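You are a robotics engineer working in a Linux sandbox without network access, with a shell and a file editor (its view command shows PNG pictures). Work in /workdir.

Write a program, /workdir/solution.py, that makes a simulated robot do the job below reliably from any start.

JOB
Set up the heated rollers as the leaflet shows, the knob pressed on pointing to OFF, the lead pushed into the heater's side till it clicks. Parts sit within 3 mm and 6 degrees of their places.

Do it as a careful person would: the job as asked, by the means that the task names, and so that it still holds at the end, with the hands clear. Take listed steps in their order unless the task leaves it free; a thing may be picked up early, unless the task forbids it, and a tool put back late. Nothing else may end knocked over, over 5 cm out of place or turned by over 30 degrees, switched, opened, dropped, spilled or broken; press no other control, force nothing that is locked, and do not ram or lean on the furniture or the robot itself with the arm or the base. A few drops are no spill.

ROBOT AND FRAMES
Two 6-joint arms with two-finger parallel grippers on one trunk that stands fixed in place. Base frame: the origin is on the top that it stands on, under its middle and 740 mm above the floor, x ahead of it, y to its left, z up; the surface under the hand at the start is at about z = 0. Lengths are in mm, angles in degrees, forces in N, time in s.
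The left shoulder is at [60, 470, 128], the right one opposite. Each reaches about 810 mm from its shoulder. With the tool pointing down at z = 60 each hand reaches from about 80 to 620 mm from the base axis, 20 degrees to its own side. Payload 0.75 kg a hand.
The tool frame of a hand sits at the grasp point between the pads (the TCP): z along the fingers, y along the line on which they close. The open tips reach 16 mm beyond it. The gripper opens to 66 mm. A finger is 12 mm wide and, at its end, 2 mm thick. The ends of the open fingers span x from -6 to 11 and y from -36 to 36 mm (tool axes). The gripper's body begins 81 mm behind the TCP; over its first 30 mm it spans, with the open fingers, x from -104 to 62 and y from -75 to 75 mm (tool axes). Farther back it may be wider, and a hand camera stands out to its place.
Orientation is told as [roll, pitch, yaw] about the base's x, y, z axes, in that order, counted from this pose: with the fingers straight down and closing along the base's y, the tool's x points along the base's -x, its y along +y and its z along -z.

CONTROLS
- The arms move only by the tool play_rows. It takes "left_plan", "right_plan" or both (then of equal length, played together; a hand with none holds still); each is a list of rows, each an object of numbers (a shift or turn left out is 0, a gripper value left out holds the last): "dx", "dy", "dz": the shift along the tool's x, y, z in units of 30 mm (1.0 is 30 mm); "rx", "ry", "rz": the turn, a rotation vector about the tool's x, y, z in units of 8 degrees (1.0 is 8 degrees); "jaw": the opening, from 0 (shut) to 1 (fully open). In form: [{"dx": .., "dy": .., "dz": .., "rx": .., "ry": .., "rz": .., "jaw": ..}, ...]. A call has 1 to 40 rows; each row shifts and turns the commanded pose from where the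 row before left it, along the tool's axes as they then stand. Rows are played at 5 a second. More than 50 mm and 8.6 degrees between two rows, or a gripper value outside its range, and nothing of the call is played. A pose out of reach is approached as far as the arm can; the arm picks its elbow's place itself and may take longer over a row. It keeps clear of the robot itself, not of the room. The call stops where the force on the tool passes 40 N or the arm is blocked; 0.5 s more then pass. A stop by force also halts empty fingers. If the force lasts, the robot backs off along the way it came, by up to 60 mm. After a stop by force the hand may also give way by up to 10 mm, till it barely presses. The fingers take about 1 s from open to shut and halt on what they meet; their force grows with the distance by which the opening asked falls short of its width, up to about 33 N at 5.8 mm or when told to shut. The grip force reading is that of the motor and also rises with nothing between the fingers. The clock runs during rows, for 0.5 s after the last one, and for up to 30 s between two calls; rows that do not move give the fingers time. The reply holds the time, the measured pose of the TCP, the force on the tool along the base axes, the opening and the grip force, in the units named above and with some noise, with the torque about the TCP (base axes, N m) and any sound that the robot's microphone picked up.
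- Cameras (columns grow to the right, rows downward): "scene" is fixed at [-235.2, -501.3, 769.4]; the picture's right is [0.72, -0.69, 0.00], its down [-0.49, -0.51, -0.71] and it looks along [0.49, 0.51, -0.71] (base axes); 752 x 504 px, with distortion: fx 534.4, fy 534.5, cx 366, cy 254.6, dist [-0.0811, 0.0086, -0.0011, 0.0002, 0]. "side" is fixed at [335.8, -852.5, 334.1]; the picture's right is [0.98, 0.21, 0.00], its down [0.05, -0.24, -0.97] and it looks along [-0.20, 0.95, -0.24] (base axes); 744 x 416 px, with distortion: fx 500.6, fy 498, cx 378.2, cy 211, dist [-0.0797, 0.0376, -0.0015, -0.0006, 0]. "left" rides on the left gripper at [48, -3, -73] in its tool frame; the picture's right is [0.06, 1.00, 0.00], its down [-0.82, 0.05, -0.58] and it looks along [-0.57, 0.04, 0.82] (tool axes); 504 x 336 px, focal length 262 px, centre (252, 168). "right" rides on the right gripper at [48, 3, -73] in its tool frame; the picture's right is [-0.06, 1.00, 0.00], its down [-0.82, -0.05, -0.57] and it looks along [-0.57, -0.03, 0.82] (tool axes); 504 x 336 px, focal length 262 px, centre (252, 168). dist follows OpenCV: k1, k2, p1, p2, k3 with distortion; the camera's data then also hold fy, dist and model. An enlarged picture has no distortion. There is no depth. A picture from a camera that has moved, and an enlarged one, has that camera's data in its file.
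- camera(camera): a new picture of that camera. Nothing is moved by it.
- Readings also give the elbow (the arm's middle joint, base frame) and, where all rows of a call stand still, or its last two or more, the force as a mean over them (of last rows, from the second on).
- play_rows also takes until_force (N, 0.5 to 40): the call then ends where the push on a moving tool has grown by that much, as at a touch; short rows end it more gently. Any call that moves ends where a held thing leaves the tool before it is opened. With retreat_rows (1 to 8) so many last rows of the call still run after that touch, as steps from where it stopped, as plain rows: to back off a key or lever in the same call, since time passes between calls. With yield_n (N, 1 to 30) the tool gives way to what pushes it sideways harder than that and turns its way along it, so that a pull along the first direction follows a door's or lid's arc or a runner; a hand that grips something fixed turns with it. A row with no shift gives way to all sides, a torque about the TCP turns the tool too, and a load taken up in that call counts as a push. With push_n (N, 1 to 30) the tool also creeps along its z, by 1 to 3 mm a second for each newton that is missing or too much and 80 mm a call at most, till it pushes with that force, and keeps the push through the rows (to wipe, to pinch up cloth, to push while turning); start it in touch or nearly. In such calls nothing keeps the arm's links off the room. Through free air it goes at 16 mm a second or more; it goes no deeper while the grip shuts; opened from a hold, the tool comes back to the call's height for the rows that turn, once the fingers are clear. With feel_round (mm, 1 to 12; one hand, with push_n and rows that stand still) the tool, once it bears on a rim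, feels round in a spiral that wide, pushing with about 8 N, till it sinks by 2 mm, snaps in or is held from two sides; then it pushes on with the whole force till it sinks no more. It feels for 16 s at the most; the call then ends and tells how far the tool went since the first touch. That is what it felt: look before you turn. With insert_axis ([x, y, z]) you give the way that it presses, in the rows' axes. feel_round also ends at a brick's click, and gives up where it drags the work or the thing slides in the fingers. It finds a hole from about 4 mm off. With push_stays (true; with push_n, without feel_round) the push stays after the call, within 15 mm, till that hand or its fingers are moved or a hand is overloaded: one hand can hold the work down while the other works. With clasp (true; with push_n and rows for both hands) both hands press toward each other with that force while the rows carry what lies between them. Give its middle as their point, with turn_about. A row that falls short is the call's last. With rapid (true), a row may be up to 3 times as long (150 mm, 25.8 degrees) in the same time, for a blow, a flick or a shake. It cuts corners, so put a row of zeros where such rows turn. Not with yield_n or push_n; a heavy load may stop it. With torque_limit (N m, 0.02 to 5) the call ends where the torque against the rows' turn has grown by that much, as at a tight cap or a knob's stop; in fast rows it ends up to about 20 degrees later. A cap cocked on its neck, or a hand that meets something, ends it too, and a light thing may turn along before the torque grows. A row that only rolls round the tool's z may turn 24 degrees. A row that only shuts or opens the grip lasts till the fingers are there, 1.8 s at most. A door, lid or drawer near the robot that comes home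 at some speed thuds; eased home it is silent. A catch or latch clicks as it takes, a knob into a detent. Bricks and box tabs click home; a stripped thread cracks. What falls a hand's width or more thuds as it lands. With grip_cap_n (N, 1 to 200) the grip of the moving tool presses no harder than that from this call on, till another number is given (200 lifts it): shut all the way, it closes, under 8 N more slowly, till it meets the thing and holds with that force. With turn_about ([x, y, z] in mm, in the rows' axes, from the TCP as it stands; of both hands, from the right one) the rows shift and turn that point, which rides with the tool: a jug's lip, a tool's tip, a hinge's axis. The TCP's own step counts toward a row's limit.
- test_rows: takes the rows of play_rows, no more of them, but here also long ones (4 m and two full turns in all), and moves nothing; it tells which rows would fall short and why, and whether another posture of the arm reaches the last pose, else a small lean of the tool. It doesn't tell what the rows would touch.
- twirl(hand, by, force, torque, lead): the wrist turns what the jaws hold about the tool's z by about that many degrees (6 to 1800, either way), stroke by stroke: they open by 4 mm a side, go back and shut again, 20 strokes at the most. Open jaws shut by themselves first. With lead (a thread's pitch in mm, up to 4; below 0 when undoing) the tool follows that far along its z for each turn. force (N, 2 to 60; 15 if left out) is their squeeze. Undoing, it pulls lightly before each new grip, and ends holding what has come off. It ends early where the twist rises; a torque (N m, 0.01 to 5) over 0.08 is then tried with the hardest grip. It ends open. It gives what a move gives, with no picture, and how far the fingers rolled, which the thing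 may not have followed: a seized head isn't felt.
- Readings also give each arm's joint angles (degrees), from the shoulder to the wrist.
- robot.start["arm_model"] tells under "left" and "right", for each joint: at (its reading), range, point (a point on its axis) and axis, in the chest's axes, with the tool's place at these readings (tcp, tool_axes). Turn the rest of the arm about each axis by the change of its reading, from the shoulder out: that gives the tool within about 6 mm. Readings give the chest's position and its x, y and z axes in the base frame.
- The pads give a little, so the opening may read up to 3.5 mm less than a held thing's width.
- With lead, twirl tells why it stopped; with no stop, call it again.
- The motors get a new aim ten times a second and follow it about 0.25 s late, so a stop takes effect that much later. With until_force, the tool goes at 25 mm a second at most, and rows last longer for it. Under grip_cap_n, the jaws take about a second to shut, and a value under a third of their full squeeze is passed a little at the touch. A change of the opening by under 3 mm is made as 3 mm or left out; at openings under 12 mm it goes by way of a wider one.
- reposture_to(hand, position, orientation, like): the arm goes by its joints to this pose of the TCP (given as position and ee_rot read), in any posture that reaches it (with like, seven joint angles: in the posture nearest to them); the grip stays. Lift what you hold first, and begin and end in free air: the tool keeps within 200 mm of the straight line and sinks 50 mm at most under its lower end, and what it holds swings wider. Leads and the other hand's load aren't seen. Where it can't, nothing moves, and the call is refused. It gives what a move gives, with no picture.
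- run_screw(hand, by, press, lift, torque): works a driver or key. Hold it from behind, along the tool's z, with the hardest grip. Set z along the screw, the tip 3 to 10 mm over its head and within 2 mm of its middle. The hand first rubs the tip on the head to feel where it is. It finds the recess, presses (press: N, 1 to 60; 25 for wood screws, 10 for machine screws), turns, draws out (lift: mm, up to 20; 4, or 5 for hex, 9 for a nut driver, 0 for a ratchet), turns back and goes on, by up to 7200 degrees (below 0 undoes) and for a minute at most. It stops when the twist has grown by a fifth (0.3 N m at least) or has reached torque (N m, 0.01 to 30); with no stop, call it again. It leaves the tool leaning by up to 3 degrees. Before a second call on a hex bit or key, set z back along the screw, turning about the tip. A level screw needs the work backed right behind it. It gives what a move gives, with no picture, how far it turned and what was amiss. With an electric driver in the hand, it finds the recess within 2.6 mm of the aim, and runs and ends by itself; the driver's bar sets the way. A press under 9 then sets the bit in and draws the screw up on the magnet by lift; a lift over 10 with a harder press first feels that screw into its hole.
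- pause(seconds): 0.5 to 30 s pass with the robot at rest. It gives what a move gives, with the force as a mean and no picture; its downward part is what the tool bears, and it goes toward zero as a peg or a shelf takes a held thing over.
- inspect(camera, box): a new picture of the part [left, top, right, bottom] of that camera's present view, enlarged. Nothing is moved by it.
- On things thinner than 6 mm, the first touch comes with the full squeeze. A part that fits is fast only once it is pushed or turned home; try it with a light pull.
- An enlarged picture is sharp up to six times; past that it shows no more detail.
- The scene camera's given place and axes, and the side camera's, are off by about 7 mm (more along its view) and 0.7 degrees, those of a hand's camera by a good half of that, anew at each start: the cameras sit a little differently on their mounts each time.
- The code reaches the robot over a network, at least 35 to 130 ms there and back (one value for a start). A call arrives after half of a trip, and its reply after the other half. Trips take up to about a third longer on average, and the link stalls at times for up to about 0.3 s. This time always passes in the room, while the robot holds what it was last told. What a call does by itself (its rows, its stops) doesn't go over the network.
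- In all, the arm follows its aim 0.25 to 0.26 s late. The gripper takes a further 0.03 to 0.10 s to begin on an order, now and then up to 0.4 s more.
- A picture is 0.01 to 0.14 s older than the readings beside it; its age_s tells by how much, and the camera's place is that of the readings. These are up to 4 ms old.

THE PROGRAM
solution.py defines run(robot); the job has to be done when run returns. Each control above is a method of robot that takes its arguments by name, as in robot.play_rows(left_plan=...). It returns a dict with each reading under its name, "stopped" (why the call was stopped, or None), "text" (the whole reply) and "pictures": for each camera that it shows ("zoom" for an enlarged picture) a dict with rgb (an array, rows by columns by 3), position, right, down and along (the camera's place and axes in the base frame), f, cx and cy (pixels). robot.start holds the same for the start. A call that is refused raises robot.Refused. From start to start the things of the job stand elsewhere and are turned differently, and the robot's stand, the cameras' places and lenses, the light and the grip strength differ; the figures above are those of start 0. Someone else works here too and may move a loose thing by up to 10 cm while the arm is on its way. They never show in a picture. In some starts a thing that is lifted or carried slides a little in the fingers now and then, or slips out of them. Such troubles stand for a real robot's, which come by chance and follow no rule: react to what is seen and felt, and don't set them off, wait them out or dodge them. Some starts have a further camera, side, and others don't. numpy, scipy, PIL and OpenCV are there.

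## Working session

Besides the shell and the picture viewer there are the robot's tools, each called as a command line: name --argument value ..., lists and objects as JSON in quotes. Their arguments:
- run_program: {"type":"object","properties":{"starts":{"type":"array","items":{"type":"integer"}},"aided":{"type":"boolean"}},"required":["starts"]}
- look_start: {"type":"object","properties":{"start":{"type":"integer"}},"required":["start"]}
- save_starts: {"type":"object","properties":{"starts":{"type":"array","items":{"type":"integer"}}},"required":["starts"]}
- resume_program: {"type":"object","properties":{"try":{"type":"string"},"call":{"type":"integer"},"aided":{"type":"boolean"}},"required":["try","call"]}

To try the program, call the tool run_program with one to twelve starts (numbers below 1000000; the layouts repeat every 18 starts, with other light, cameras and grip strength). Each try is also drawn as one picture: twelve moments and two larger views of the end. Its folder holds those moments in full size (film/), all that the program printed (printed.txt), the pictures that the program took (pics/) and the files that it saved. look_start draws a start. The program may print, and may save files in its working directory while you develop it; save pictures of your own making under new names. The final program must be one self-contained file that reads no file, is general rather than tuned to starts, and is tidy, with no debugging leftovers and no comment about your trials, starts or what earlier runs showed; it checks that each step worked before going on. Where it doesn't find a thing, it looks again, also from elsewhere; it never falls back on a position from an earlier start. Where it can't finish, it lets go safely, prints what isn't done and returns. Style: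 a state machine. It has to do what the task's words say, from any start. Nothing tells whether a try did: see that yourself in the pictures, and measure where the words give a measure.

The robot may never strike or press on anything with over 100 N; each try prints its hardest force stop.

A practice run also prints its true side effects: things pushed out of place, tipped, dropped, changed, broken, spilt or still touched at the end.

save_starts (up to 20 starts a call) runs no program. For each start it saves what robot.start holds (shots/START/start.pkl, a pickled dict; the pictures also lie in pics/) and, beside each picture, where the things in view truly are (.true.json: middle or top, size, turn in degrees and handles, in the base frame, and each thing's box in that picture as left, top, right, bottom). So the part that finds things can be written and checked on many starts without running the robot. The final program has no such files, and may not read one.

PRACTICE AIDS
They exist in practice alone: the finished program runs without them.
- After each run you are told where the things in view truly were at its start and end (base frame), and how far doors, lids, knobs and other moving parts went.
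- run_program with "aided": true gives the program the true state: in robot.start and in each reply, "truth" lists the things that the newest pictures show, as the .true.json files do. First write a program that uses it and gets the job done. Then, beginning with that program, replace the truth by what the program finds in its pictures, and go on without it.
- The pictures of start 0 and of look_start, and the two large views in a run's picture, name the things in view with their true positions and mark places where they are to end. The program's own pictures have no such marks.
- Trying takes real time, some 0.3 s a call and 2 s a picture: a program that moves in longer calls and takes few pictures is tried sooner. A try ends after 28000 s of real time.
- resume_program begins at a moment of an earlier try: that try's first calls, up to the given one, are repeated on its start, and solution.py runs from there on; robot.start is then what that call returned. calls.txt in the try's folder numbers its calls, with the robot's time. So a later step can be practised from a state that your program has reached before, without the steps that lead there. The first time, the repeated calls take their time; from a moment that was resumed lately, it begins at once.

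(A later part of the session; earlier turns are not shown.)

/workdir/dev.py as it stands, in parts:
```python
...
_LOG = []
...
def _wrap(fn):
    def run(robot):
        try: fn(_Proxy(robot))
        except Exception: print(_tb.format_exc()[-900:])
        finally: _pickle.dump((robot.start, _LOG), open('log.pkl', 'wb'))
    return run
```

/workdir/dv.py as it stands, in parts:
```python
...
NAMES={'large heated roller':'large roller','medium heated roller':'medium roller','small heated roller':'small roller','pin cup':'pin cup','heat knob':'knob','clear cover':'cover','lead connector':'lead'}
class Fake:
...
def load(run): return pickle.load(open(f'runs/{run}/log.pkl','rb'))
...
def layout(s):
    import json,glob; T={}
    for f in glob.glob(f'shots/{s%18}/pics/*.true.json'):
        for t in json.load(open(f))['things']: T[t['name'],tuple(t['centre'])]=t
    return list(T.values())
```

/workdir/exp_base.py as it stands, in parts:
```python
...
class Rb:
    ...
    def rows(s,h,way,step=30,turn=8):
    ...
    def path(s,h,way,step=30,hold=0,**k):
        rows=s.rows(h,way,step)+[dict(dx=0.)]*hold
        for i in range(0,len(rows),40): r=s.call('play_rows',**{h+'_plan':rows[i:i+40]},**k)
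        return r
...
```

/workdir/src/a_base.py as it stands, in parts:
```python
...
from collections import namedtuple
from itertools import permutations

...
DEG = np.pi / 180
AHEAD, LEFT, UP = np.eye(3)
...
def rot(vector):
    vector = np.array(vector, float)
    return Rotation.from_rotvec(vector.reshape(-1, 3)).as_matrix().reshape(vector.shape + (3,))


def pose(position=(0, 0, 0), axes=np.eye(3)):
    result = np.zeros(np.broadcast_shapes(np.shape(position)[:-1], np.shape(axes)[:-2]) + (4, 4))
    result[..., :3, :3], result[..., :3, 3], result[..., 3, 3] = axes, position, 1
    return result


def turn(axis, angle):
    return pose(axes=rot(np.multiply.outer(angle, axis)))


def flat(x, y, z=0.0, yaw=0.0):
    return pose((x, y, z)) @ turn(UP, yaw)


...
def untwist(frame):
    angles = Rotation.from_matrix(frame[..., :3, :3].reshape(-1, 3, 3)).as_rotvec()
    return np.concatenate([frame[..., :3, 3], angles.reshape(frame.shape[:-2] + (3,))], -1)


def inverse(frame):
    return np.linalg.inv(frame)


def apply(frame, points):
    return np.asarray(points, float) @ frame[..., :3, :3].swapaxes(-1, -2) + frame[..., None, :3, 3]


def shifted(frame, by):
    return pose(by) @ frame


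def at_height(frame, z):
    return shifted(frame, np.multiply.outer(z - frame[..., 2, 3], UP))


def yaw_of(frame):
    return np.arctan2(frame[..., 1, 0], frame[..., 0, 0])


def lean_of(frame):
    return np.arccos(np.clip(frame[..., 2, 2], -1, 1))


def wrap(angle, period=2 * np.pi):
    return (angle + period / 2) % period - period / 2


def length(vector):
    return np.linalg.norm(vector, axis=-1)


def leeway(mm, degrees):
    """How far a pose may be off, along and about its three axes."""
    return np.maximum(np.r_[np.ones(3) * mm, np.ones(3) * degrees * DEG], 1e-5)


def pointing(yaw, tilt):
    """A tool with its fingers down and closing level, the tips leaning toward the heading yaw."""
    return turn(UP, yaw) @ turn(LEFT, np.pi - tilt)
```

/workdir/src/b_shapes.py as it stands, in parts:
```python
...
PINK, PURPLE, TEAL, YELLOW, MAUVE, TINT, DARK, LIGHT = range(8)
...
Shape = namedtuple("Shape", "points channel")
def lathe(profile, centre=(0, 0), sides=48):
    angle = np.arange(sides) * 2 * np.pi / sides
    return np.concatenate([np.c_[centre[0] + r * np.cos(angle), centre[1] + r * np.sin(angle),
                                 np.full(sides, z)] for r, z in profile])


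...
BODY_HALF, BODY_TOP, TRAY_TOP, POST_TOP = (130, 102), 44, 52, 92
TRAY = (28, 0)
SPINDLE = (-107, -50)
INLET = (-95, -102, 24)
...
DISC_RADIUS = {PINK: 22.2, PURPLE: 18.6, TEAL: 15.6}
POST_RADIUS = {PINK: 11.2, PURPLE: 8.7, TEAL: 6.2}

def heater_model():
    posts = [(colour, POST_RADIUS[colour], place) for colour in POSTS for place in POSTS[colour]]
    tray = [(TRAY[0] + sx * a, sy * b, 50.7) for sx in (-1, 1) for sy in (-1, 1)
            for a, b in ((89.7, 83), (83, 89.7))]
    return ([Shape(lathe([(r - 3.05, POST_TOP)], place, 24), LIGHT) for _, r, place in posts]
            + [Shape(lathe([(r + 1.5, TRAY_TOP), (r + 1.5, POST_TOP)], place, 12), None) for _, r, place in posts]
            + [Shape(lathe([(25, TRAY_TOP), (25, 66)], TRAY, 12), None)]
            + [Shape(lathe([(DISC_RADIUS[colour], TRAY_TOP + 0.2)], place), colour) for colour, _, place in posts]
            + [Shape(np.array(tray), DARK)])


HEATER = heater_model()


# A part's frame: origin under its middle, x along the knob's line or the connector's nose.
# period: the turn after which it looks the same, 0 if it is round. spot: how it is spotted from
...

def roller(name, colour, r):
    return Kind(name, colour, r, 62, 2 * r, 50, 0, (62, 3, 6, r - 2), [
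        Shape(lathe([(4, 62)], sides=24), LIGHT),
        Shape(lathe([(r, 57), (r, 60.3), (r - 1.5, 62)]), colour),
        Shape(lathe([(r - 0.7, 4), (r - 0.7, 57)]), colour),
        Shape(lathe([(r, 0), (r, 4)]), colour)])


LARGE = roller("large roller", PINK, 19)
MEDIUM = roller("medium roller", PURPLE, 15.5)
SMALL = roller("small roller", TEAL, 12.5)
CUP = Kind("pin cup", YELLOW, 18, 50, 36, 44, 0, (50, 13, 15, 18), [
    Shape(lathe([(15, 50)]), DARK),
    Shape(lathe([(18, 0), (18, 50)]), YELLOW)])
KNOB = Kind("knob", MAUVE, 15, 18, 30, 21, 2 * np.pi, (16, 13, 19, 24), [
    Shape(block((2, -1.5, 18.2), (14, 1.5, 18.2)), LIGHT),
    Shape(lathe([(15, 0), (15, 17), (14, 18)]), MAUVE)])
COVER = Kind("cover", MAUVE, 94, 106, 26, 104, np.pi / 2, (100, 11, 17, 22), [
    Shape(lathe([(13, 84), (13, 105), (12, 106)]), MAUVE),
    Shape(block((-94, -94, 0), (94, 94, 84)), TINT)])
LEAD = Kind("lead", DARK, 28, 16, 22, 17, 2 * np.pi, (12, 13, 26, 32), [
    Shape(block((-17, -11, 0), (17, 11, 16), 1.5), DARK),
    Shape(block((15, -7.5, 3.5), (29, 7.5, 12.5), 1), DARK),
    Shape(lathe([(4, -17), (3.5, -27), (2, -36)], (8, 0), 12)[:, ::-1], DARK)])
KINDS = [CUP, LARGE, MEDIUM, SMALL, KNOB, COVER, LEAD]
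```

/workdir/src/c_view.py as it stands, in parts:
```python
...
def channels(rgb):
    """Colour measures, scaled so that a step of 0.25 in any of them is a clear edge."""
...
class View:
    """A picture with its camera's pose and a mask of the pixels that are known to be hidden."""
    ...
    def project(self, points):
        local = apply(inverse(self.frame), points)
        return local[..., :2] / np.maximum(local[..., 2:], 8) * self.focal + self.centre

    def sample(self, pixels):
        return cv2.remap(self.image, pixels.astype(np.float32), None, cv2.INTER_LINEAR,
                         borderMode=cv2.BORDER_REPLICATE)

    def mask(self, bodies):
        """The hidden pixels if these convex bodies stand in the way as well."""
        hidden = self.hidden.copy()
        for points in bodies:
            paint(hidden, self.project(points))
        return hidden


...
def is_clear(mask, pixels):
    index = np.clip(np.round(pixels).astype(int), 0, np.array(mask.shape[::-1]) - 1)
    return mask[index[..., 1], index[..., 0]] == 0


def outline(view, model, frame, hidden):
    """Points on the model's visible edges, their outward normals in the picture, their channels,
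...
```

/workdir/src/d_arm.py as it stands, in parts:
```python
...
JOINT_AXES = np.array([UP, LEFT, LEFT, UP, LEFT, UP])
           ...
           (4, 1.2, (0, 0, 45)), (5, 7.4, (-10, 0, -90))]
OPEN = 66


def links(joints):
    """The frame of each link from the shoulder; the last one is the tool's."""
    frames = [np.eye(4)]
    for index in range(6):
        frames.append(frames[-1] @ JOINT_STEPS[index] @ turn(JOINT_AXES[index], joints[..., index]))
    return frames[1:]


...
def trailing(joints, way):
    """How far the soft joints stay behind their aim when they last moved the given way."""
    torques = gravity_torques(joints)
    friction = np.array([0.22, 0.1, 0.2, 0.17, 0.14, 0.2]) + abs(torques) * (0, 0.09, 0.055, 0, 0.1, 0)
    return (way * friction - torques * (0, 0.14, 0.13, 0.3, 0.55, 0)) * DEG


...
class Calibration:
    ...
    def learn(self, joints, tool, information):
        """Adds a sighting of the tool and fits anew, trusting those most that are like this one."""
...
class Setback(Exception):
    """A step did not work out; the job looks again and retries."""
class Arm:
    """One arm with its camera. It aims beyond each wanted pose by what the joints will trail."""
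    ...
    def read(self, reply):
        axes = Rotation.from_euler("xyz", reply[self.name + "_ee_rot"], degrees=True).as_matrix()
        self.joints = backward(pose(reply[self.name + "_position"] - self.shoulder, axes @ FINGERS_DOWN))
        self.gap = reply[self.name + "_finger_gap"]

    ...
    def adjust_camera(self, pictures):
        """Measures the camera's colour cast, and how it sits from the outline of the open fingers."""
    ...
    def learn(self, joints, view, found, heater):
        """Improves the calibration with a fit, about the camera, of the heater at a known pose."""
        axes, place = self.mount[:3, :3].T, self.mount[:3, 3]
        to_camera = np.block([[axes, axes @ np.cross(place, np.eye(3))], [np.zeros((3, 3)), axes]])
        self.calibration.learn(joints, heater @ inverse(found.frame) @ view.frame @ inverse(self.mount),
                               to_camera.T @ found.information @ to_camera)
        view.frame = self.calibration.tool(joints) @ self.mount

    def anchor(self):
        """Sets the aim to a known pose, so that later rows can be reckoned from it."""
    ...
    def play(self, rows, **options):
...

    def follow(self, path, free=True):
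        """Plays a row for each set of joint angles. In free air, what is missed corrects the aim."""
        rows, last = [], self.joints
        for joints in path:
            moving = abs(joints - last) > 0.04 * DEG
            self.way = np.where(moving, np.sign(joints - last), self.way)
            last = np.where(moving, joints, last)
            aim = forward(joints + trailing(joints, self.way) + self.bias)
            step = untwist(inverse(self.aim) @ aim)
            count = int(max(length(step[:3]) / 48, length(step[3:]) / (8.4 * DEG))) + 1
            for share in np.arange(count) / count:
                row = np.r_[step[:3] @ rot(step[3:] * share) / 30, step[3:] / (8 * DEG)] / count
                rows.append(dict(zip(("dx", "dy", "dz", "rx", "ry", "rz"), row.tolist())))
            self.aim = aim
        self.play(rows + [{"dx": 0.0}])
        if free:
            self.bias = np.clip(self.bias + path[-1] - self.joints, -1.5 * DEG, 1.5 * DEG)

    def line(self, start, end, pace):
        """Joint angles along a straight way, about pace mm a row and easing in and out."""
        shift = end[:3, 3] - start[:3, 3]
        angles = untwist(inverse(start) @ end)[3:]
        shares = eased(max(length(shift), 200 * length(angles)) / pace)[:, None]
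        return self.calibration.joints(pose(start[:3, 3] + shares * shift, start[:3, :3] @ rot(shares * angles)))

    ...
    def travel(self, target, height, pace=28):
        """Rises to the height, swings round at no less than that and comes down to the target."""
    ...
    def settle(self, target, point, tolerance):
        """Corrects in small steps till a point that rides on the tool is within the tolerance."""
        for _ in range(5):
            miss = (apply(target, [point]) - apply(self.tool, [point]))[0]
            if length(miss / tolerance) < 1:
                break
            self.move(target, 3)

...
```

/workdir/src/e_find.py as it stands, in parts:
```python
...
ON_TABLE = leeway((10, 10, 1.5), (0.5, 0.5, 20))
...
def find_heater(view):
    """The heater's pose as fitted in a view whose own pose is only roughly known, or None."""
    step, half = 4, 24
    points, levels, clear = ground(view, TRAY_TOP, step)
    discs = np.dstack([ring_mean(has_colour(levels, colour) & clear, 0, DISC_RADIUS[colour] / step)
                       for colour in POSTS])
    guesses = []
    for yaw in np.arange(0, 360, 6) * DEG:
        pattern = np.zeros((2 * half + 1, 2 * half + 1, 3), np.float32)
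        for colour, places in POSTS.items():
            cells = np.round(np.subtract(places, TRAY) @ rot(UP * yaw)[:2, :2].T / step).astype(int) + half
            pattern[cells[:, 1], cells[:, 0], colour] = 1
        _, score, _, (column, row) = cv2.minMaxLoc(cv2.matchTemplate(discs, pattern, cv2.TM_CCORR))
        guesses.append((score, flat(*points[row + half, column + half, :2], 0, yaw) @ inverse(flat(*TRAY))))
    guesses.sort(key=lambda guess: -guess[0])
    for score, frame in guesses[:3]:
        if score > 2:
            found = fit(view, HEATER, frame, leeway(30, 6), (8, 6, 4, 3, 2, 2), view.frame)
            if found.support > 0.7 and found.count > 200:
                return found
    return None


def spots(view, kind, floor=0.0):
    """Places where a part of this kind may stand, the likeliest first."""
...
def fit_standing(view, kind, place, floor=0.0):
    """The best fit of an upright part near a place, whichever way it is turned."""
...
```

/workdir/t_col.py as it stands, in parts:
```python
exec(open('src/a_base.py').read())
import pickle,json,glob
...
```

```bash
cd /workdir
python3 - <<'E'
s=open('src/b_shapes.py').read()
s=s.replace("2 * r, 50, 0,","2 * r, 45, 0,").replace("36, 44, 0,","36, 35, 0,").replace("30, 21, 2 * np.pi","30, 11, 2 * np.pi").replace("26, 104, np.pi","26, 95, np.pi").replace("22, 17, 2 * np.pi","22, 10.5, 2 * np.pi")
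s=s.rstrip('\n')+'''

# Where the parts end in the heater's frame, and from how far out they slide into these seats.
SEATS = {CUP: [flat(*TRAY, TRAY_TOP)], KNOB: [flat(*SPINDLE, BODY_TOP)], COVER: [flat(*TRAY, BODY_TOP)],
         LEAD: [flat(*np.subtract(INLET, (0, 17, 8)), np.pi / 2)],
         **{kind: [flat(*place, TRAY_TOP) for place in POSTS[kind.colour]] for kind in ROLLERS}}
ENTRY = {CUP: 14 * UP, KNOB: 10 * UP, COVER: 8 * UP, LEAD: -12 * AHEAD, **{kind: 40 * UP for kind in ROLLERS}}


'''
s=s.replace('KINDS = [CUP, LARGE, MEDIUM, SMALL, KNOB, COVER, LEAD]','ROLLERS = [LARGE, MEDIUM, SMALL]\nKINDS = [CUP, *ROLLERS, KNOB, COVER, LEAD]')
a=s.index("# A part's frame"); b=s.index("def roller")
s=s[:a]+'''@dataclass(eq=False)
class Kind:
    """A sort of part. Its frame lies under its middle, x along the knob's line or the lead's nose."""

    name: str
    colour: int
    radius: float
    height: float
    width: float
    grip_height: float
    period: float  # the turn after which it looks the same; 0 if it is round
    spot: tuple  # from above, at this height, a disc of this radius differs from this ring
    model: list


'''+s[b:]
a=s.index("def heater_model"); b=s.index("@dataclass")
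s=s[:a]+'''def heater_model():
    posts = [(colour, POST_RADIUS[colour], place) for colour in POSTS for place in POSTS[colour]]
    tray = [(TRAY[0] + sx * a, sy * b, 50.7) for sx in (-1, 1) for sy in (-1, 1)
            for a, b in ((89.7, 83), (83, 89.7))]
    return ([Shape(lathe([(r - 3.05, POST_TOP)], place, 24), LIGHT) for _, r, place in posts]
            + [Shape(lathe([(r + 1.5, TRAY_TOP), (r + 1.5, POST_TOP)], place, 12), None) for _, r, place in posts]
            + [Shape(lathe([(25, TRAY_TOP), (25, 66)], TRAY, 12), None)]
            + [Shape(lathe([(DISC_RADIUS[colour], TRAY_TOP + 0.2)], place), colour) for colour, _, place in posts]
            + [Shape(np.array(tray), DARK)])


HEATER = heater_model()


'''+s[b:]
open('src/b_shapes.py','w').write(s)
s=open('src/a_base.py').read().replace("from itertools","from dataclasses import dataclass\nfrom itertools"); open('src/a_base.py','w').write(s)
s=open('src/e_find.py').read().replace("found.support > 0.7 and found.count > 200","found.support > 0.65 and found.count > 160")
s+='''def is_convincing(kind, found):
    if kind is COVER:
        return found.support > 0.55 and found.seen > 0.25 and found.count > 50
    return found.support > 0.72 and found.seen > 0.6 and found.count > 20


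'''
open('src/e_find.py','w').write(s)
s=open('src/d_arm.py').read()
s=s.replace('''    return (way * friction - torques * (0, 0.14, 0.13, 0.3, 0.55, 0)) * DEG
''','''    return way * friction * DEG - torques * SOFTNESS


def pressing(joints, force):
    """How far beyond their angles the joints must aim for the pads to press with this force."""
    frames = np.array(links(joints))
    levers = apply(frames[-1], [PAD]) - frames[:, :3, 3]
    return SOFTNESS * np.einsum("ji,jik,jk->j", np.cross(levers, force) / 1000, frames[:, :3, :3], JOINT_AXES)
''').replace("np.array([0.22, 0.1, 0.2, 0.17, 0.14, 0.2]) + abs(torques) * (0, 0.09, 0.055, 0, 0.1, 0)","np.array([0.17, 0.07, 0.4, 0.12, 0.17, 0.16]) + abs(torques) * (0, 0.1, 0, 0, 0, 0)")
s=s.replace("OPEN = 66\n","SOFTNESS = np.array([0.25, 0.145, 0.125, 0.35, 0.4, 0.5]) * DEG  # for each N m\nOPEN = 66\nPAD = np.array([3.5, 0, 9])  # the middle of the fingertips' pads in the tool's frame\n")
s=s.replace("def follow(self, path, free=True):","def follow(self, path, free=True, force=np.zeros(3)):").replace("+ self.bias)\n            step","+ self.bias + pressing(joints, force))\n            step")
s=s.replace("        rows, last = [], self.joints\n","        rows, last = [], self.joints\n        force = force @ rot(UP * self.calibration.values[3])\n")
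s=s.replace('''    def line(self, start''','''    def jaws(self, gap, **options):
        self.play([{"jaw": float(np.clip(gap / OPEN, 0, 1))}], **options)

    def line(self, start''')
open('src/d_arm.py','w').write(s)
E
cat > src/f_plan.py <<'E'
# ---------------------------------------------------------------- choosing arm and grip

YAWS = np.arange(0, 360, 15) * DEG
TILTS = np.array([0, 8, 15, 22, 28, 34, 40]) * DEG
PICK_PLAY, RELEASE_PLAY = 16, 7  # by how much the jaws are wider than the part
RELAY_COST = 9

# An upright prism with rounded corners; its side toward -x leans back by slope.
Obstacle = namedtuple("Obstacle", "frame half radius top slope", defaults=[0.0])
# grip is the tool's pose in the part's frame, goal the part's pose when it is let go.
Move = namedtuple("Move", "cost arm grip goal")


@dataclass(eq=False)
class Part:
    kind: Kind
    frame: np.ndarray
    seat: int = None

    def obstacle(self):
        top = self.body()[:, 2].max()
        if self.kind is COVER:
            return Obstacle(self.frame, (COVER.radius,) * 2, 0, top - 20)
        return Obstacle(self.frame, (0, 0), self.kind.radius, top)

    def body(self, margin=0.0):
        """The corners of its convex hull, grown by the margin."""
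        points = np.concatenate([shape.points for shape in self.kind.model])
        outward = points - UP * self.kind.height / 2
        return apply(self.frame, points + margin * outward / abs(outward).max(0))


def hand_points(gap):
    """Points on the fingers, the gripper's body, its cameras and the wrist."""
    finger = [(3.5 + share * (6 + 0.36 * back), side * (gap / 2 + outer * (2 + 0.43 * back)), 16 - back)
              for back in (0, 9, 18, 27, 40, 55) for share in (-1, 0, 1) for side in (-1, 1) for outer in (0, 1)]
    rail = [(x, y, -79) for x in (-27, 27) for y in np.linspace(-75, 75, 7)]
    cameras = [(x, y, z) for x, z in ((45, -72), (65, -72), (65, -92), (-60, -92), (-86, -92), (-112, -92))
               for y in (-18, 0, 18)]
    return np.r_[finger, rail, cameras, lathe([(38, -130), (35, -200)], sides=8)]


def clearance(points, obstacles):
    """The least distance of each set of points from the obstacles."""
    least = np.inf
    for frame, half, radius, top, slope in obstacles:
        local = apply(inverse(flat(*frame[:2, 3], 0, yaw_of(frame))), points)
        local[..., 0] -= slope * local[..., 2]
        beside = length(np.maximum(abs(local[..., :2]) - half, 0)) - radius
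        least = np.minimum(least, np.maximum(beside, local[..., 2] - top).min(-1))
    return least


def strain(joints):
    """A cost that grows toward the joints' limits and the stretched arm."""
    degrees = joints / DEG
    room = np.minimum(degrees - (-135, -80, 21, -110, 14, -168), (135, 66, 165, 110, 121, 168) - degrees)
    cost = ((np.maximum(22 - room, 0) / 11) ** 2).sum(-1) + abs(degrees[..., 5]) / 150 + abs(degrees[..., 3]) / 60
    return np.where(room.min(-1) > 0, cost, np.inf)


def pose_cost(arm, tools, gap, lifted, obstacles):
    """The cost of working at these tool poses and of coming down to them from a height."""
    cost = np.maximum(strain(arm.calibration.joints(tools)),
                      strain(arm.calibration.joints(at_height(tools, lifted))))
    usable = np.isfinite(cost)
    room = clearance(apply(tools[usable], hand_points(gap)), obstacles)
    cost[usable] += np.where(room > 0.5, (np.maximum(14 - room, 0) / 5) ** 2 + np.maximum(4 - room, 0) * 5, np.inf)
    return cost


def grips(kind):
    """Tool poses in a part's frame by yaw and tilt, and what each costs in itself."""
    tools = pose(UP * kind.grip_height) @ pointing(YAWS[:, None], TILTS) @ pose(-PAD)
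    degrees = np.broadcast_to(TILTS / DEG, tools.shape[:2])
    if kind is LEAD:
        return tools, np.where(YAWS[:, None] == 0, ((degrees - 34) / 10) ** 2, np.inf)
    return tools, (degrees / 20) ** 2 + np.maximum(degrees - 28, 0) / 3


def carry_height(kind, grip, ceiling):
    """The tool's height with the part above all things; the lead stays low, as it trails a cord."""
    return grip[..., 2, 3] + (30 if kind is LEAD else ceiling + 13)


def best_move(arm, kind, start, goal, obstacles, ceiling):
    """The cheapest way for this arm to take a part from one pose to another in one grip."""
    tools, cost = grips(kind)
    lifted = carry_height(kind, tools, ceiling)
    pick = cost + pose_cost(arm, start @ tools, kind.width + PICK_PLAY, lifted, obstacles)
    place = pose_cost(arm, goal @ tools, kind.width + RELEASE_PLAY, lifted, obstacles)
    turned = YAWS - YAWS[:, None]
    same = abs(wrap(turned, kind.period or YAWS[1])) < 1e-6
    total = np.where(same[..., None], pick[:, None] + place, np.inf)
    first, second, tilt = np.unravel_index(np.argmin(total), total.shape)
    return Move(total.min(), arm, tools[first, tilt], goal @ turn(UP, turned[first, second]))


def best_relay(arms, kind, start, goal, obstacles, ceiling, places):
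    """The first of two moves by way of a free place, with the cost of both."""
    best = Move(np.inf, None, None, None)
    for place in places:
        for yaw in np.arange(0, kind.period or 0.01, np.pi / 3):
            stop = flat(*place, 0, yaw)
            first, second = (min((best_move(arm, kind, a, b, obstacles, ceiling) for arm in arms), key=cost_of)
                             for a, b in ((start, stop), (stop, goal)))
            best = min(best, first._replace(cost=first.cost + second.cost + RELAY_COST), key=cost_of)
    return best


def cost_of(move):
    return move.cost


E
cat > src/g_job.py <<'E'
# ---------------------------------------------------------------- the job

# Postures as swing, radius, height, yaw and tilt; see Arm.posture.
PARKED = (5, 240, 260, 0, 0)
SURVEY = [(15, 220, 300, 0, -15), (25, 360, 300, 45, -15), (45, 290, 300, 45, -15), (65, 290, 300, 90, -15),
          (85, 220, 300, 0, -15), (55, 360, 300, -45, -15), (60, 400, 260, 0, 10)]
IN_HAND = leeway((5, 1.5, 5), (2, 6, 2))
MAX_SETBACKS = 14


class Job:
    """The state machine. Each state is a method that returns the next one, or None at the end."""

    def __init__(self, robot):
        self.robot = robot
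        self.arms = [Arm(robot, "left"), Arm(robot, "right")]
        self.arm = self.arms[1]
        self.heater = np.eye(4)
        self.parts = []
        self.survey_views = []
        self.part = self.seat = self.move = None
        self.held = None  # the gripped part's pose in the tool's frame
        self.setbacks = 0

    def run(self):
        state = self.survey
        while state:
            try:
                state = state()
            except (Setback, self.robot.Refused) as setback:
                print(f"Setback: {setback}")
                self.setbacks += 1
                state = self.recover if self.setbacks < MAX_SETBACKS + 3 else None
        undone = [kind.name for kind in KINDS for _ in self.open_seats(kind)]
        print("Not done: " + ", ".join(undone) if undone else "All parts are in their places.")

    # ---- what is known

    def loose(self, kind):
        return [part for part in self.parts if part.kind is kind and part.seat is None]

    def open_seats(self, kind):
        taken = [part.seat for part in self.parts if part.kind is kind]
        return [seat for seat in range(len(SEATS[kind])) if seat not in taken]

    def missing(self):
        return [kind for kind in KINDS if len(self.loose(kind)) < len(self.open_seats(kind))]

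    def base(self):
        """The robot's base frame, from where its shoulders were found."""
        left, right = (arm.calibration.values[:2] for arm in self.arms)
        middle = (self.arms[0].shoulder + self.arms[1].shoulder) / 2
        return flat(*(left + right) / 2, 0, np.arctan2(*(right - left) * (1, -1))) @ flat(*-middle[:2])

    def fixtures(self):
        """The heater, the space of the leaflet behind it, the robot's mast and its arms' feet."""
        return [Obstacle(self.heater, BODY_HALF, 0, BODY_TOP - 8),
                Obstacle(self.heater @ flat(*TRAY), (90, 90), 0, TRAY_TOP),
                Obstacle(self.heater @ flat(365, 60), (200, 290), 0, 275, 0.62),
                Obstacle(self.base(), (0, 0), 48, 130),
                Obstacle(self.base() @ flat(-10, 0), (0, 0), 38, 900),
                *(Obstacle(flat(*arm.calibration.values[:2]), (0, 0), 80, 180) for arm in self.arms)]

    def obstacles(self, without=None):
        posts = [Obstacle(self.heater @ flat(*place), (0, 0), POST_RADIUS[colour], POST_TOP)
                 for colour in POSTS for place in POSTS[colour]]
        return self.fixtures() + posts + [part.obstacle() for part in self.parts if part is not without]

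    def ceiling(self):
        """The height of the tallest thing that stands on the table."""
        standing = [part for part in self.parts if self.held is None or part is not self.part]
        return max([COVER.height] + [part.body()[:, 2].max() for part in standing])

    def in_work_area(self, place):
        x, y, _ = apply(inverse(self.base()), [(*place, 0)])[0]
        return -30 < x < 660 and abs(y) < 560

    def free_places(self, part):
        """A few bare places on the table between the arms, the roomiest first."""
        grid = np.stack(np.meshgrid(np.arange(120, 400, 15), np.arange(-130, 131, 15), 0), -1).reshape(-1, 3)
        places = apply(self.base(), grid)
        room = clearance(places[:, None] - 99 * UP, self.obstacles(part)) - part.kind.radius
        patches = places[:, None] + lathe([(r, 0) for r in (7, 15, 24)], sides=40)
        bare = np.zeros(len(places), bool)
        for view in self.survey_views:
            pixels = view.project(patches)
            light = channels(view.sample(pixels))[..., LIGHT]
            bare |= (is_clear(view.hidden, pixels).all(1) & (np.ptp(light, axis=1) < 0.4)
                     & (length(places - view.frame[:3, 3]) < 500))
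        reach = np.max([length(places - arm.calibration.values[:3]) for arm in self.arms], 0)
        merit = np.where(bare & (room > 15), np.minimum(room, 50) - np.maximum(reach - 560, 0) / 3, -np.inf)
        chosen = []
        while len(chosen) < 4 and np.isfinite(merit.max()):
            chosen.append(places[np.argmax(merit), :2])
            merit[length(places[:, :2] - chosen[-1]) < 50] = -np.inf
        return chosen

    # ---- looking

    def screens(self, view, target=None):
        """The bodies that may hide the target, a part or else the heater, in this view."""
        if target is None:
            return [part.body(1.2) for part in self.parts if part.kind is not COVER]
        eye = view.frame[:2, 3]
        return [part.body(1.2) for part in self.parts if part.kind is not COVER
                and length(part.frame[:2, 3] - eye) < length(target.frame[:2, 3] - eye)]

    def sight_heater(self, view):
        """Corrects the arm's calibration, and the view's pose, if enough of the heater shows."""
        found = fit(view, HEATER, self.heater, leeway(5, 1), (8, 5, 3, 2, 2), view.frame, self.screens(view))
        if found.support > 0.55 and found.count > 60:
            self.arm.learn(self.arm.joints, view, found, self.heater)
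            return True
        return False

    def discover(self, views):
        """Adds the missing parts that these views show, the best seen ones first."""
        sightings = []
        for view in views:
            for kind in self.missing():
                for place in spots(view, kind):
                    if self.in_work_area(place) and self.is_vacant(kind, place):
                        found = fit_standing(view, kind, place)
                        if is_convincing(kind, found):
                            sightings.append((found.support ** 3 * found.count, Part(kind, found.frame)))
        for _, part in sorted(sightings, key=lambda sighting: -sighting[0]):
            if part.kind in self.missing() and self.is_vacant(part.kind, part.frame[:2, 3]):
                part.frame = flat(*part.frame[:2, 3], 0, yaw_of(part.frame))
                self.parts.append(part)

    def is_vacant(self, kind, place):
        taken = self.fixtures()[:1] + [part.obstacle() for part in self.parts if part.kind is kind]
        return clearance(np.array([(*place, -99)]), taken) > 8

    def look(self):
        """Takes a picture with the empty hand and updates the loose parts; returns those it saw."""
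        view, confirmed = self.arm.view(), []
        self.sight_heater(view)
        for part in [part for part in self.parts if part.seat is None]:
            if length(part.frame[:3, 3] - view.frame[:3, 3]) > 400:
                continue
            found = fit(view, part.kind.model, part.frame, ON_TABLE, (10, 6, 3, 2, 2), None, self.screens(view, part))
            if is_convincing(part.kind, found):
                part.frame = flat(*found.frame[:2, 3], part.frame[2, 3], yaw_of(found.frame))
                confirmed.append(part)
            elif found.seen > 0.8 and found.support < 0.25 and part is self.part:
                self.parts.remove(part)
        self.discover([view])
        return confirmed

    def look_at_held(self):
        """Measures the part in the fingers, and the heater beyond it."""
        arm, part = self.arm, self.part
        view, tool = arm.view(), arm.tool
        found = fit(view, part.kind.model, tool @ self.held, IN_HAND, (12, 8, 5, 3, 2, 2), tool @ pose(PAD))
        if arm.gap < part.kind.width - 8:
            raise Setback(f"the {part.kind.name} is not in the fingers")
        if found.support > 0.45:
            self.held = inverse(tool) @ found.frame
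        part.frame = tool @ self.held
        return self.sight_heater(view)

    def vantage(self, over):
        """A pose near this one from which the camera sees much of the heater past the held part."""
        arm, best = self.arm, (-np.inf, over)
        for ahead in range(-120, 61, 20):
            tool = shifted(over, ahead * np.cross(over[:3, 1], UP))
            joints = arm.calibration.joints(tool)
            if clearance(apply(tool, hand_points(arm.gap)), self.fixtures()) > 10:
                view = arm.view(self.robot.start["pictures"][arm.name], joints)
                self.part.frame = tool @ self.held
                count = len(outline(view, HEATER, self.heater, view.mask(self.screens(view)))[0])
                merit = min(count, 300) - abs(ahead) - 20 * strain(joints)
                best = max(best, (merit, tool), key=lambda option: option[0])
        return best[1]

    # ---- moving

    def go(self, target):
        """Takes the empty hand to a pose, over the top of everything."""
        self.arm.travel(target, self.ceiling() + 35)

    def use(self, arm):
        if arm is not self.arm:
            self.go(self.arm.posture(*PARKED))
            self.arm = arm

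    def tool_for(self, frame):
        return frame @ inverse(self.held)

    # ---- states

    def survey(self):
        """Each arm looks over the table and is calibrated on the heater."""
        for arm in self.arms:
            arm.anchor()
        for arm in self.arms:
            self.use(arm)
            shots = []
            for posture in SURVEY:
                self.go(arm.posture(*posture))
                shots.append((arm.picture(), arm.joints))
            arm.adjust_camera([picture for picture, _ in shots])
            for picture, joints in shots[::-1]:
                view = arm.view(picture, joints)
                found = find_heater(view)
                if found:
                    arm.learn(joints, view, found, self.heater)
            if not arm.calibration.sightings:
                raise Setback(f"the {arm.name} camera did not find the heater")
            for tool in self.heater_views(arm):
                self.go(tool)
                shots.append((arm.picture(), arm.joints))
                view = arm.view(*shots[-1])
                found = find_heater(view)
                if found:
                    arm.learn(arm.joints, view, found, self.heater)
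            self.survey_views += [arm.view(*shot) for shot in shots]
        self.discover(self.survey_views)
        return self.search if self.missing() else self.choose

    def heater_views(self, arm):
        """Three differently turned poses from which the camera looks at the tray."""
        tray = apply(self.heater, [(*TRAY, TRAY_TOP)])[0]
        heading = np.arctan2(*(tray - arm.calibration.values[:3])[1::-1])
        tilts = np.arange(0, 50, 5) * DEG
        for roll, distance in ((-65, 170), (65, 170), (0, 140)):
            tools = pose(tray) @ pointing(heading, tilts) @ turn(UP, roll * DEG) @ pose((25, 0, -distance))
            tools = at_height(tools, np.maximum(tools[:, 2, 3], self.ceiling() + 60))
            cost = strain(arm.calibration.joints(tools)) + 3 * tilts
            cost[clearance(apply(tools, hand_points(OPEN)), self.fixtures()) < 35] = np.inf
            if np.isfinite(cost.min()):
                yield tools[np.argmin(cost)]

    def search(self):
        """Looks over the table again for the parts whose places are not known."""
        for arm in sorted(self.arms, key=lambda arm: arm is not self.arm):
            for posture in SURVEY[::-1]:
                if self.missing():
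                    self.use(arm)
                    arm.jaws(OPEN)
                    self.go(arm.posture(*posture))
                    self.look()
        return self.choose

    def choose(self):
        """Picks the next part in the leaflet's order, with its seat, arm and grip."""
        kind = next((kind for kind in KINDS if self.open_seats(kind)), None)
        if kind is None:
            return self.finish
        parts, seats = self.loose(kind), self.open_seats(kind)
        if not parts:
            raise Setback(f"no {kind.name} was found")
        moves = {(part, seat): self.best_way(part, seat) for part in parts for seat in seats}
        order = min(permutations(seats, len(parts)),
                    key=lambda order: sum(min(moves[pair].cost, 99) for pair in zip(parts, order)))
        pairs = [pair for pair in zip(parts, order) if np.isfinite(moves[pair].cost)]
        if not pairs:
            raise Setback(f"no grip reaches the {kind.name}")
        self.part, self.seat = min(pairs, key=lambda pair: (pair[0] is not self.part,
                                                            -moves[pair].arm.side * pair[1]))
        self.move = moves[self.part, self.seat]
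        if self.move.goal[2, 3] < 1:
            self.seat = None
        return self.approach

    def best_way(self, part, seat):
        goal = self.heater @ SEATS[part.kind][seat]
        obstacles = [o for o in self.obstacles(part) if o.top != POST_TOP or length(o.frame[:2, 3] - goal[:2, 3]) > 1]
        way = part.kind, part.frame, goal, obstacles, self.ceiling()
        move = min((best_move(arm, *way) for arm in self.arms), key=cost_of)
        if move.cost > RELAY_COST:
            move = min(move, best_relay(self.arms, *way, self.free_places(part)), key=cost_of)
        return move

    def approach(self):
        """Comes up to the part along the fingers, measuring it from afar and from close by."""
        self.use(self.move.arm)
        arm, part, planned = self.arm, self.part, self.part.frame
        arm.jaws(OPEN)
        grasp = planned @ self.move.grip
        near = part.kind.height - part.kind.grip_height + 28
        far = max((self.ceiling() + 35 - grasp[2, 3]) / -grasp[2, 2], near + 50)
        for back in (far, near):
            target = part.frame @ self.move.grip @ pose(-back * UP)
            self.go(target) if back == far else arm.move(target)
            if part not in self.look():
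                if part in self.parts:
                    self.parts.remove(part)
                return self.search
            if not part.kind.period:
                part.frame = pose(part.frame[:3, 3], planned[:3, :3])
            if length(untwist(inverse(planned) @ part.frame) * (1, 1, 1, 0, 0, 50)) > 8:
                return self.choose
        return self.grip

    def grip(self):
        """Closes the fingers on the part and lifts it."""
        arm, part = self.arm, self.part
        grasp = part.frame @ self.move.grip
        arm.jaws(part.kind.width + PICK_PLAY)
        arm.move(grasp @ pose(-6 * UP), 10)
        arm.move(grasp, 3)
        arm.settle(grasp, PAD, (1.2, 1.2, 1.2))
        tool = arm.tool
        arm.jaws(part.kind.width + 3)
        arm.jaws(0)
        self.held = inverse(tool) @ part.frame
        if abs(arm.gap + 1.5 - part.kind.width) > 4.5:
            raise Setback(f"the fingers closed to {arm.gap} mm on the {part.kind.name}")
        arm.move(shifted(grasp, 12 * UP), 5)
        self.look_at_held()
        return self.carry

    def carry(self):
        """Brings the part over its goal."""
        height = carry_height(self.part.kind, inverse(self.held), self.ceiling())
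        over = at_height(self.tool_for(self.move.goal @ pose(2.5 * ENTRY[self.part.kind])), height)
        if self.seat is not None:
            self.arm.travel(self.vantage(over), height)
            self.look_at_held()
        self.arm.travel(over, height)
        return self.insert if self.seat is not None else self.set_down

    def set_down(self):
        """Stands the part on the table, for the other hand or another grip."""
        self.arm.move(self.tool_for(shifted(self.move.goal, 14 * UP)))
        self.look_at_held()
        self.arm.move(self.tool_for(shifted(self.move.goal, 4 * UP)), 4)
        self.arm.move(self.tool_for(shifted(self.move.goal, -1 * UP)), 2, free=False)
        return self.release

    def insert(self):
        """Lines the part up just outside its seat and slides it in."""
        arm, kind, goal = self.arm, self.part.kind, self.move.goal
        depth = length(ENTRY[kind])
        out = goal[:3, :3] @ ENTRY[kind] / depth

        def at(distance):
            return self.tool_for(shifted(goal, distance * out))

        def distance():
            return ((arm.tool @ self.held)[:3, 3] - goal[:3, 3]) @ out

        for attempt in range(3):
            arm.move(at(depth + 12), 10)
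            self.look_at_held()
            arm.move(at(depth + 7), 3)
            arm.move(at(depth + 3), 2)
            arm.settle(at(depth + 3), self.held[:3, 3], 0.45 + 1.5 * abs(out))
            arm.heard = ""
            if kind in (KNOB, LEAD):
                arm.move(at(depth - 5), 2, free=False)
                for force in (5, 10, 15, 20, 25, 30, 35):
                    arm.follow(arm.line(arm.tool, at(max(distance() - 3, -1)), 1), False, -force * out)
                    if "click" in arm.heard:
                        return self.release
                return self.release
            arm.move(at(max(depth - 10, -1)), 2.5, free=False)
            if distance() < depth - 5.5:
                arm.move(at(-1), 6, free=False)
                if distance() < 3:
                    return self.release
        raise Setback(f"the {kind.name} does not go into its seat")

    def release(self):
        """Lets go and draws the fingers back along themselves."""
        arm, part = self.arm, self.part
        part.frame = arm.tool @ self.held
        arm.follow([arm.joints], False)
        arm.jaws(part.kind.width + RELEASE_PLAY)
        self.held = None
        arm.move(arm.tool @ pose(-75 * UP), 12)
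        arm.jaws(OPEN)
        return self.check

    def check(self):
        """Measures the part where it was left."""
        part, goal = self.part, self.move.goal
        view = self.arm.view()
        self.sight_heater(view)
        found = fit(view, part.kind.model, goal, leeway(4, (1, 1, 10)), (8, 5, 3, 2, 2), None, self.screens(view, part))
        part.frame, part.seat = goal, self.seat
        return self.choose

    def recover(self):
        return None

    def finish(self):
        self.go(self.arm.posture(*PARKED))
        return None


def run(robot):
    Job(robot).run()
E
cat > dev2.py <<'E'
_TXT=[]; _J=[None]
def _f1(x): return '['+' '.join('%.1f'%v for v in np.ravel(x))+']'
def _tw(T): return _f1(untwist(T)/np.r_[1,1,1,DEG,DEG,DEG])
def _say(*a):
    r=_J[0].robot; _TXT.append('%d %.0f '%(r.n,r.time)+' '.join(map(str,a))); open('log.txt','a').write(_TXT[-1]+'\n')
_TN={'large roller':'large heated roller','medium roller':'medium heated roller','small roller':'small heated roller','pin cup':'pin cup','knob':'heat knob','cover':'clear cover','lead':'lead connector'}
def _truth(j,kind,frame):
    T=j.robot.truth
    if not T: return ''
    H=[t for t in j.robot.start['truth'] if t['name']=='roller heater'][0]; H=np.array(H['centre'])*[1,1,0]
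    c=apply(frame,[(6*(kind is LEAD),0,kind.height/2)])[0]; T=[t for t in T if t['name']==_TN[kind.name]]
    if not T: return 'T?'
    t=min(T,key=lambda t:length(t['centre']-H-c))
    return 'T-me %s tilt %s yaw %.0f'%(_f1(t['centre']-H-c),t.get('tilt'),wrap(t.get('yaw',0)*DEG+np.pi/2-yaw_of(frame),kind.period or .001)/DEG)
_fit=fit
def fit(view,model,frame,spread,reaches=(6,4,2,2),pivot=None,screens=()):
    import sys
    f=_fit(view,model,frame,spread,reaches,pivot,screens); who=sys._getframe(1).f_code.co_name; j=_J[0]
    if who not in('<listcomp>','fit_standing','adjust_camera','<genexpr>') and j:
        kind=next((k for k in KINDS if k.model is model),None)
        _LOG.append(dict(k='fit',n=j.robot.n,who=who,kind=kind and kind.name,cam=view.frame.copy(),frame=frame,out=tuple(f),spread=spread,reaches=reaches,pivot=pivot,screens=[np.float32(s[::3]) for s in screens],tool=j.arm.tool,gap=j.arm.gap,balance=j.arm.balance,arm=j.arm.name,mount=j.arm.mount))
        if kind is None:
            t=j.arm.tool; _say('   ',who,'sup %.2f n %d'%(f.support,f.count),'at tool',_tw(inverse(pose(t[:3,3]))@f.frame@inverse(frame)@pose(t[:3,3])))
        elif who!='look' or (j.part and frame is j.part.frame): _say('   ',who,kind.name,'sup %.2f seen %.2f'%(f.support,f.seen),_tw(inverse(pose(frame[:3,3]))@f.frame@inverse(frame)@pose(frame[:3,3])),_truth(j,kind,f.frame))
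    return f
def _state(name):
    fn=getattr(Job,name)
    def g(s):
        _J[0]=s; _say(name.upper())
        _LOG.append(dict(k='state',n=s.robot.n,name=name,snap=_snap(s)))
        r=fn(s)
        if name=='survey': _say('found',len(s.parts),'missing',[k.name for k in s.missing()])
        if name=='choose' and s.move: _say('  ',s.part.kind.name,_f1(s.part.frame[:3,3]),'seat',s.seat,s.move.arm.name,'cost %.1f tilt %.0f'%(s.move.cost,180-lean_of(s.move.grip)/DEG),'q',_f1(s.move.arm.calibration.joints(s.move.goal@s.move.grip)/DEG))
        if name=='check': _say('   RESULT',s.part.kind.name,s.part.seat,_truth(s,s.part.kind,s.move.goal))
        return r
    setattr(Job,name,g)
def _snap(s):
    import copy
    return copy.deepcopy(dict(heater=s.heater,parts=[(KINDS.index(p.kind),p.frame,p.seat) for p in s.parts],arm=s.arms.index(s.arm),arms=[dict(aim=a.aim,way=a.way,bias=a.bias,mount=a.mount,balance=a.balance) for a in s.arms],cal=[(a.calibration.values,a.calibration.sightings) for a in s.arms]))
for _n in 'survey search choose approach grip carry set_down insert press release check recover finish inspect'.split():
    if hasattr(Job,_n): _state(_n)
_follow2=Arm.follow
def _f2(s,path,free=True,*a,**k):
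    try: return _follow2(s,path,free,*a,**k)
    finally:
        j=_J[0]; r=[e for e in _LOG[-4:] if e['k']=='call'][-1]['reply']
        if j.held is not None:
            P=s.tool@j.held; W=s.calibration.tool(path[-1])@j.held
            _say('      mv' if free else '      push','to goal',_f1(P[:3,3]-j.move.goal[:3,3]),'lag',_f1(P[:3,3]-W[:3,3]),*([] if free else ['rot',_f1(untwist(P@inverse(W))[3:]/DEG),'F',_f1(r[s.name+'_wrist_force']),_f1(a[0]) if a else '']))
Arm.follow=_f2
_play=Arm.play
def _p(s,rows,**k):
    try: return _play(s,rows,**k)
    finally:
        r=_LOG[-1].get('reply',{})
        extra=[l for l in r.get('text','').split('\n') if not l.startswith(('time','left_','right_','chest','left joints','right joints'))]
        if extra or r.get('stopped'): _say('      HEARD',extra,r.get('stopped'))
        if rows[0].get('jaw')==0: _say('      gap',s.gap,r.get(s.name+'_finger_force'))
Arm.play=_p
run=_wrap(run)
E
./build.sh dev.py dev2.py; cat > t9.py <<'E'
from dv import *
import time
OUT=pickle.load(open('v/survey.pkl','rb'))
for s in range(18):
    st=pickle.load(open(f'shots/{s}/start.pkl','rb')); j=Job(Fake(st)); T=layout(s); H=np.array([t['centre'] for t in T if t['name']=='roller heater'][0])*[1,1,0]
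    for a in j.arms: a.calibration.values[:3]-=H
    K={k.name:k for k in KINDS}
    j.parts=[Part(K[NAMES[t['name']]],flat(*(t['centre']-H)[:2],0,(t['yaw']+90)*DEG)) for t in T if t['name'] in NAMES]
    if s in OUT: j.survey_views=OUT[s][0]
    else:
        p=dict(st['pictures']['left']); p['rgb']=p['rgb']*0+128; j.survey_views=[View(p,pose((-100,-H[1],380))@pointing(np.pi/2,0),1)]
    o=[];t0=time.time(); nv=[len(list(j.heater_views(a))) for a in j.arms]
    try:
        while j.choose()!=j.finish and len(o)<24:
            o.append('%s%s%s:%s%d/%.0f'%(j.part.kind.name[:2],'' if j.seat is None else j.seat,'*'*(j.seat is None),j.move.arm.name[0].upper(),round(180-lean_of(j.move.grip)/DEG),j.move.cost)); j.part.frame,j.part.seat=j.move.goal,j.seat
    except Setback as e: o.append(str(e))
    print(s,nv,' '.join(o),round(time.time()-t0))
E
python3 t9.py
```

```text
0 [3, 3] pi0:R8/0 la0:R28/3 la1:R15/1 la2:R8/0 me0:R15/2 me1:R0/1 sm0:R15/1 sm1:R0/0 sm2:R0/0 kn0:L8/5 co0:L22/2 le0:R22/5 2
1 [3, 3] pi0:R8/0 la0:L8/1 la1:R15/2 la2:R8/0 me0:R22/3 me1:R0/1 sm0:R15/1 sm1:R8/0 sm2:R0/0 kn0:R22/4 co0:L8/1 le0:R22/6 2
2 [3, 3] pi0:L0/0 la*:R0/9 la0:L0/0 la1:R34/10 la2:R22/2 me0:L28/5 me1:R15/1 sm0:L22/1 sm1:R22/1 sm2:R8/0 kn0:L0/0 co0:L8/1 le0:R22/4 8
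3 [3, 3] pi0:L0/0 la1:L8/0 la0:L34/6 la2:R22/2 me0:L22/2 me1:R15/1 sm0:L0/0 sm1:R22/1 sm2:R8/0 kn0:L0/1 co0:L8/0 le0:R22/4 4
4 [3, 3] pi0:L15/3 la0:L15/1 la1:R15/2 la2:R8/0 me0:R22/3 me1:R0/1 sm0:R15/1 sm1:R8/0 sm2:R0/0 kn0:L0/1 co0:L8/0 le0:R22/6 2
5 [3, 3] pi0:R0/0 la0:R22/1 la1:R8/1 la2:R0/0 me0:R15/1 me1:R0/1 sm0:R8/0 sm1:R0/0 sm2:R0/0 kn0:R0/2 co0:L22/2 le0:R22/6 2
6 [3, 3] pi0:R22/2 la1:L0/0 la0:L28/5 la2:R15/1 me0:L0/1 me1:R15/1 sm1:L15/1 sm0:L0/0 sm2:R0/0 kn0:L0/1 co0:L0/0 le0:R22/5 2
7 [3, 3] pi0:R15/1 la0:L34/5 la1:R22/4 la2:R15/1 me0:R28/4 me1:R22/3 sm1:R8/0 sm2:R0/0 no grip reaches the small roller 5
8 [3, 3] pi0:L8/1 la0:L34/5 la1:R28/5 la2:R15/1 me0:R28/4 me1:R8/1 sm0:R22/1 sm1:R8/0 sm2:R0/0 kn0:L0/0 co0:L15/1 le0:R15/7 2
9 [3, 3] pi0:L0/0 la0:L22/2 la1:R34/10 la2:R22/2 me0:L34/10 me1:R15/1 sm0:L15/1 sm1:R22/1 sm2:R8/0 kn0:L0/1 co0:L8/0 le0:R28/4 6
10 [3, 3] pi0:L0/0 la1:L8/1 la0:L22/2 la2:R34/6 me0:L28/5 me1:R28/2 sm0:L8/1 sm1:R28/5 sm2:R22/2 kn0:L0/1 co0:L0/0 le0:R22/4 4
11 [3, 3] pi0:L22/2 la1:L0/0 la0:L22/2 la2:R34/6 me1:L8/1 me0:L0/1 sm0:L0/0 sm1:R28/4 sm2:R22/1 kn0:L0/0 co0:L0/0 le0:R22/4 4
12 [3, 3] pi0:L0/0 la1:L22/4 la0:L28/3 la2:R22/2 me*:R0/10 me0:L0/1 me1:R15/1 sm0:L22/2 sm1:R22/1 sm2:R8/0 kn0:L0/1 co0:L8/0 le0:R28/4 4
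13 [3, 3] pi0:L22/2 la*:R0/9 la0:L0/0 la1:R34/10 la2:R22/2 me0:L28/3 me1:R15/1 sm0:L0/0 sm1:R22/2 sm2:R8/0 kn0:L0/0 co0:L8/0 le0:R22/5 7
14 [3, 3] pi0:L8/1 la0:R34/7 la1:R22/4 la2:R15/1 me0:R28/3 me1:R8/1 sm0:L8/1 sm1:R8/1 sm2:R0/0 kn0:R0/1 co0:L15/1 le0:R22/6 2
15 [3, 3] pi0:R28/3 la1:L8/0 la0:L28/6 la2:R22/2 me0:L0/1 me1:R15/1 sm0:R34/6 sm1:R22/1 sm2:R8/0 kn0:L0/1 co0:L8/0 le0:R22/4 2
16 [3, 3] pi0:L28/3 la0:L0/0 la1:R34/10 la2:R22/2 me0:L28/2 me1:R15/1 sm1:L0/0 sm0:L8/0 sm2:R8/0 kn0:L0/0 co0:L8/1 le0:R22/4 5
17 [3, 3] pi0:R34/7 la1:L0/0 la0:L22/2 la2:R34/6 me1:L8/1 me0:L28/2 sm1:L0/0 sm0:L8/0 sm2:R22/1 kn0:L0/0 co0:L0/0 le0:R22/4 4
```

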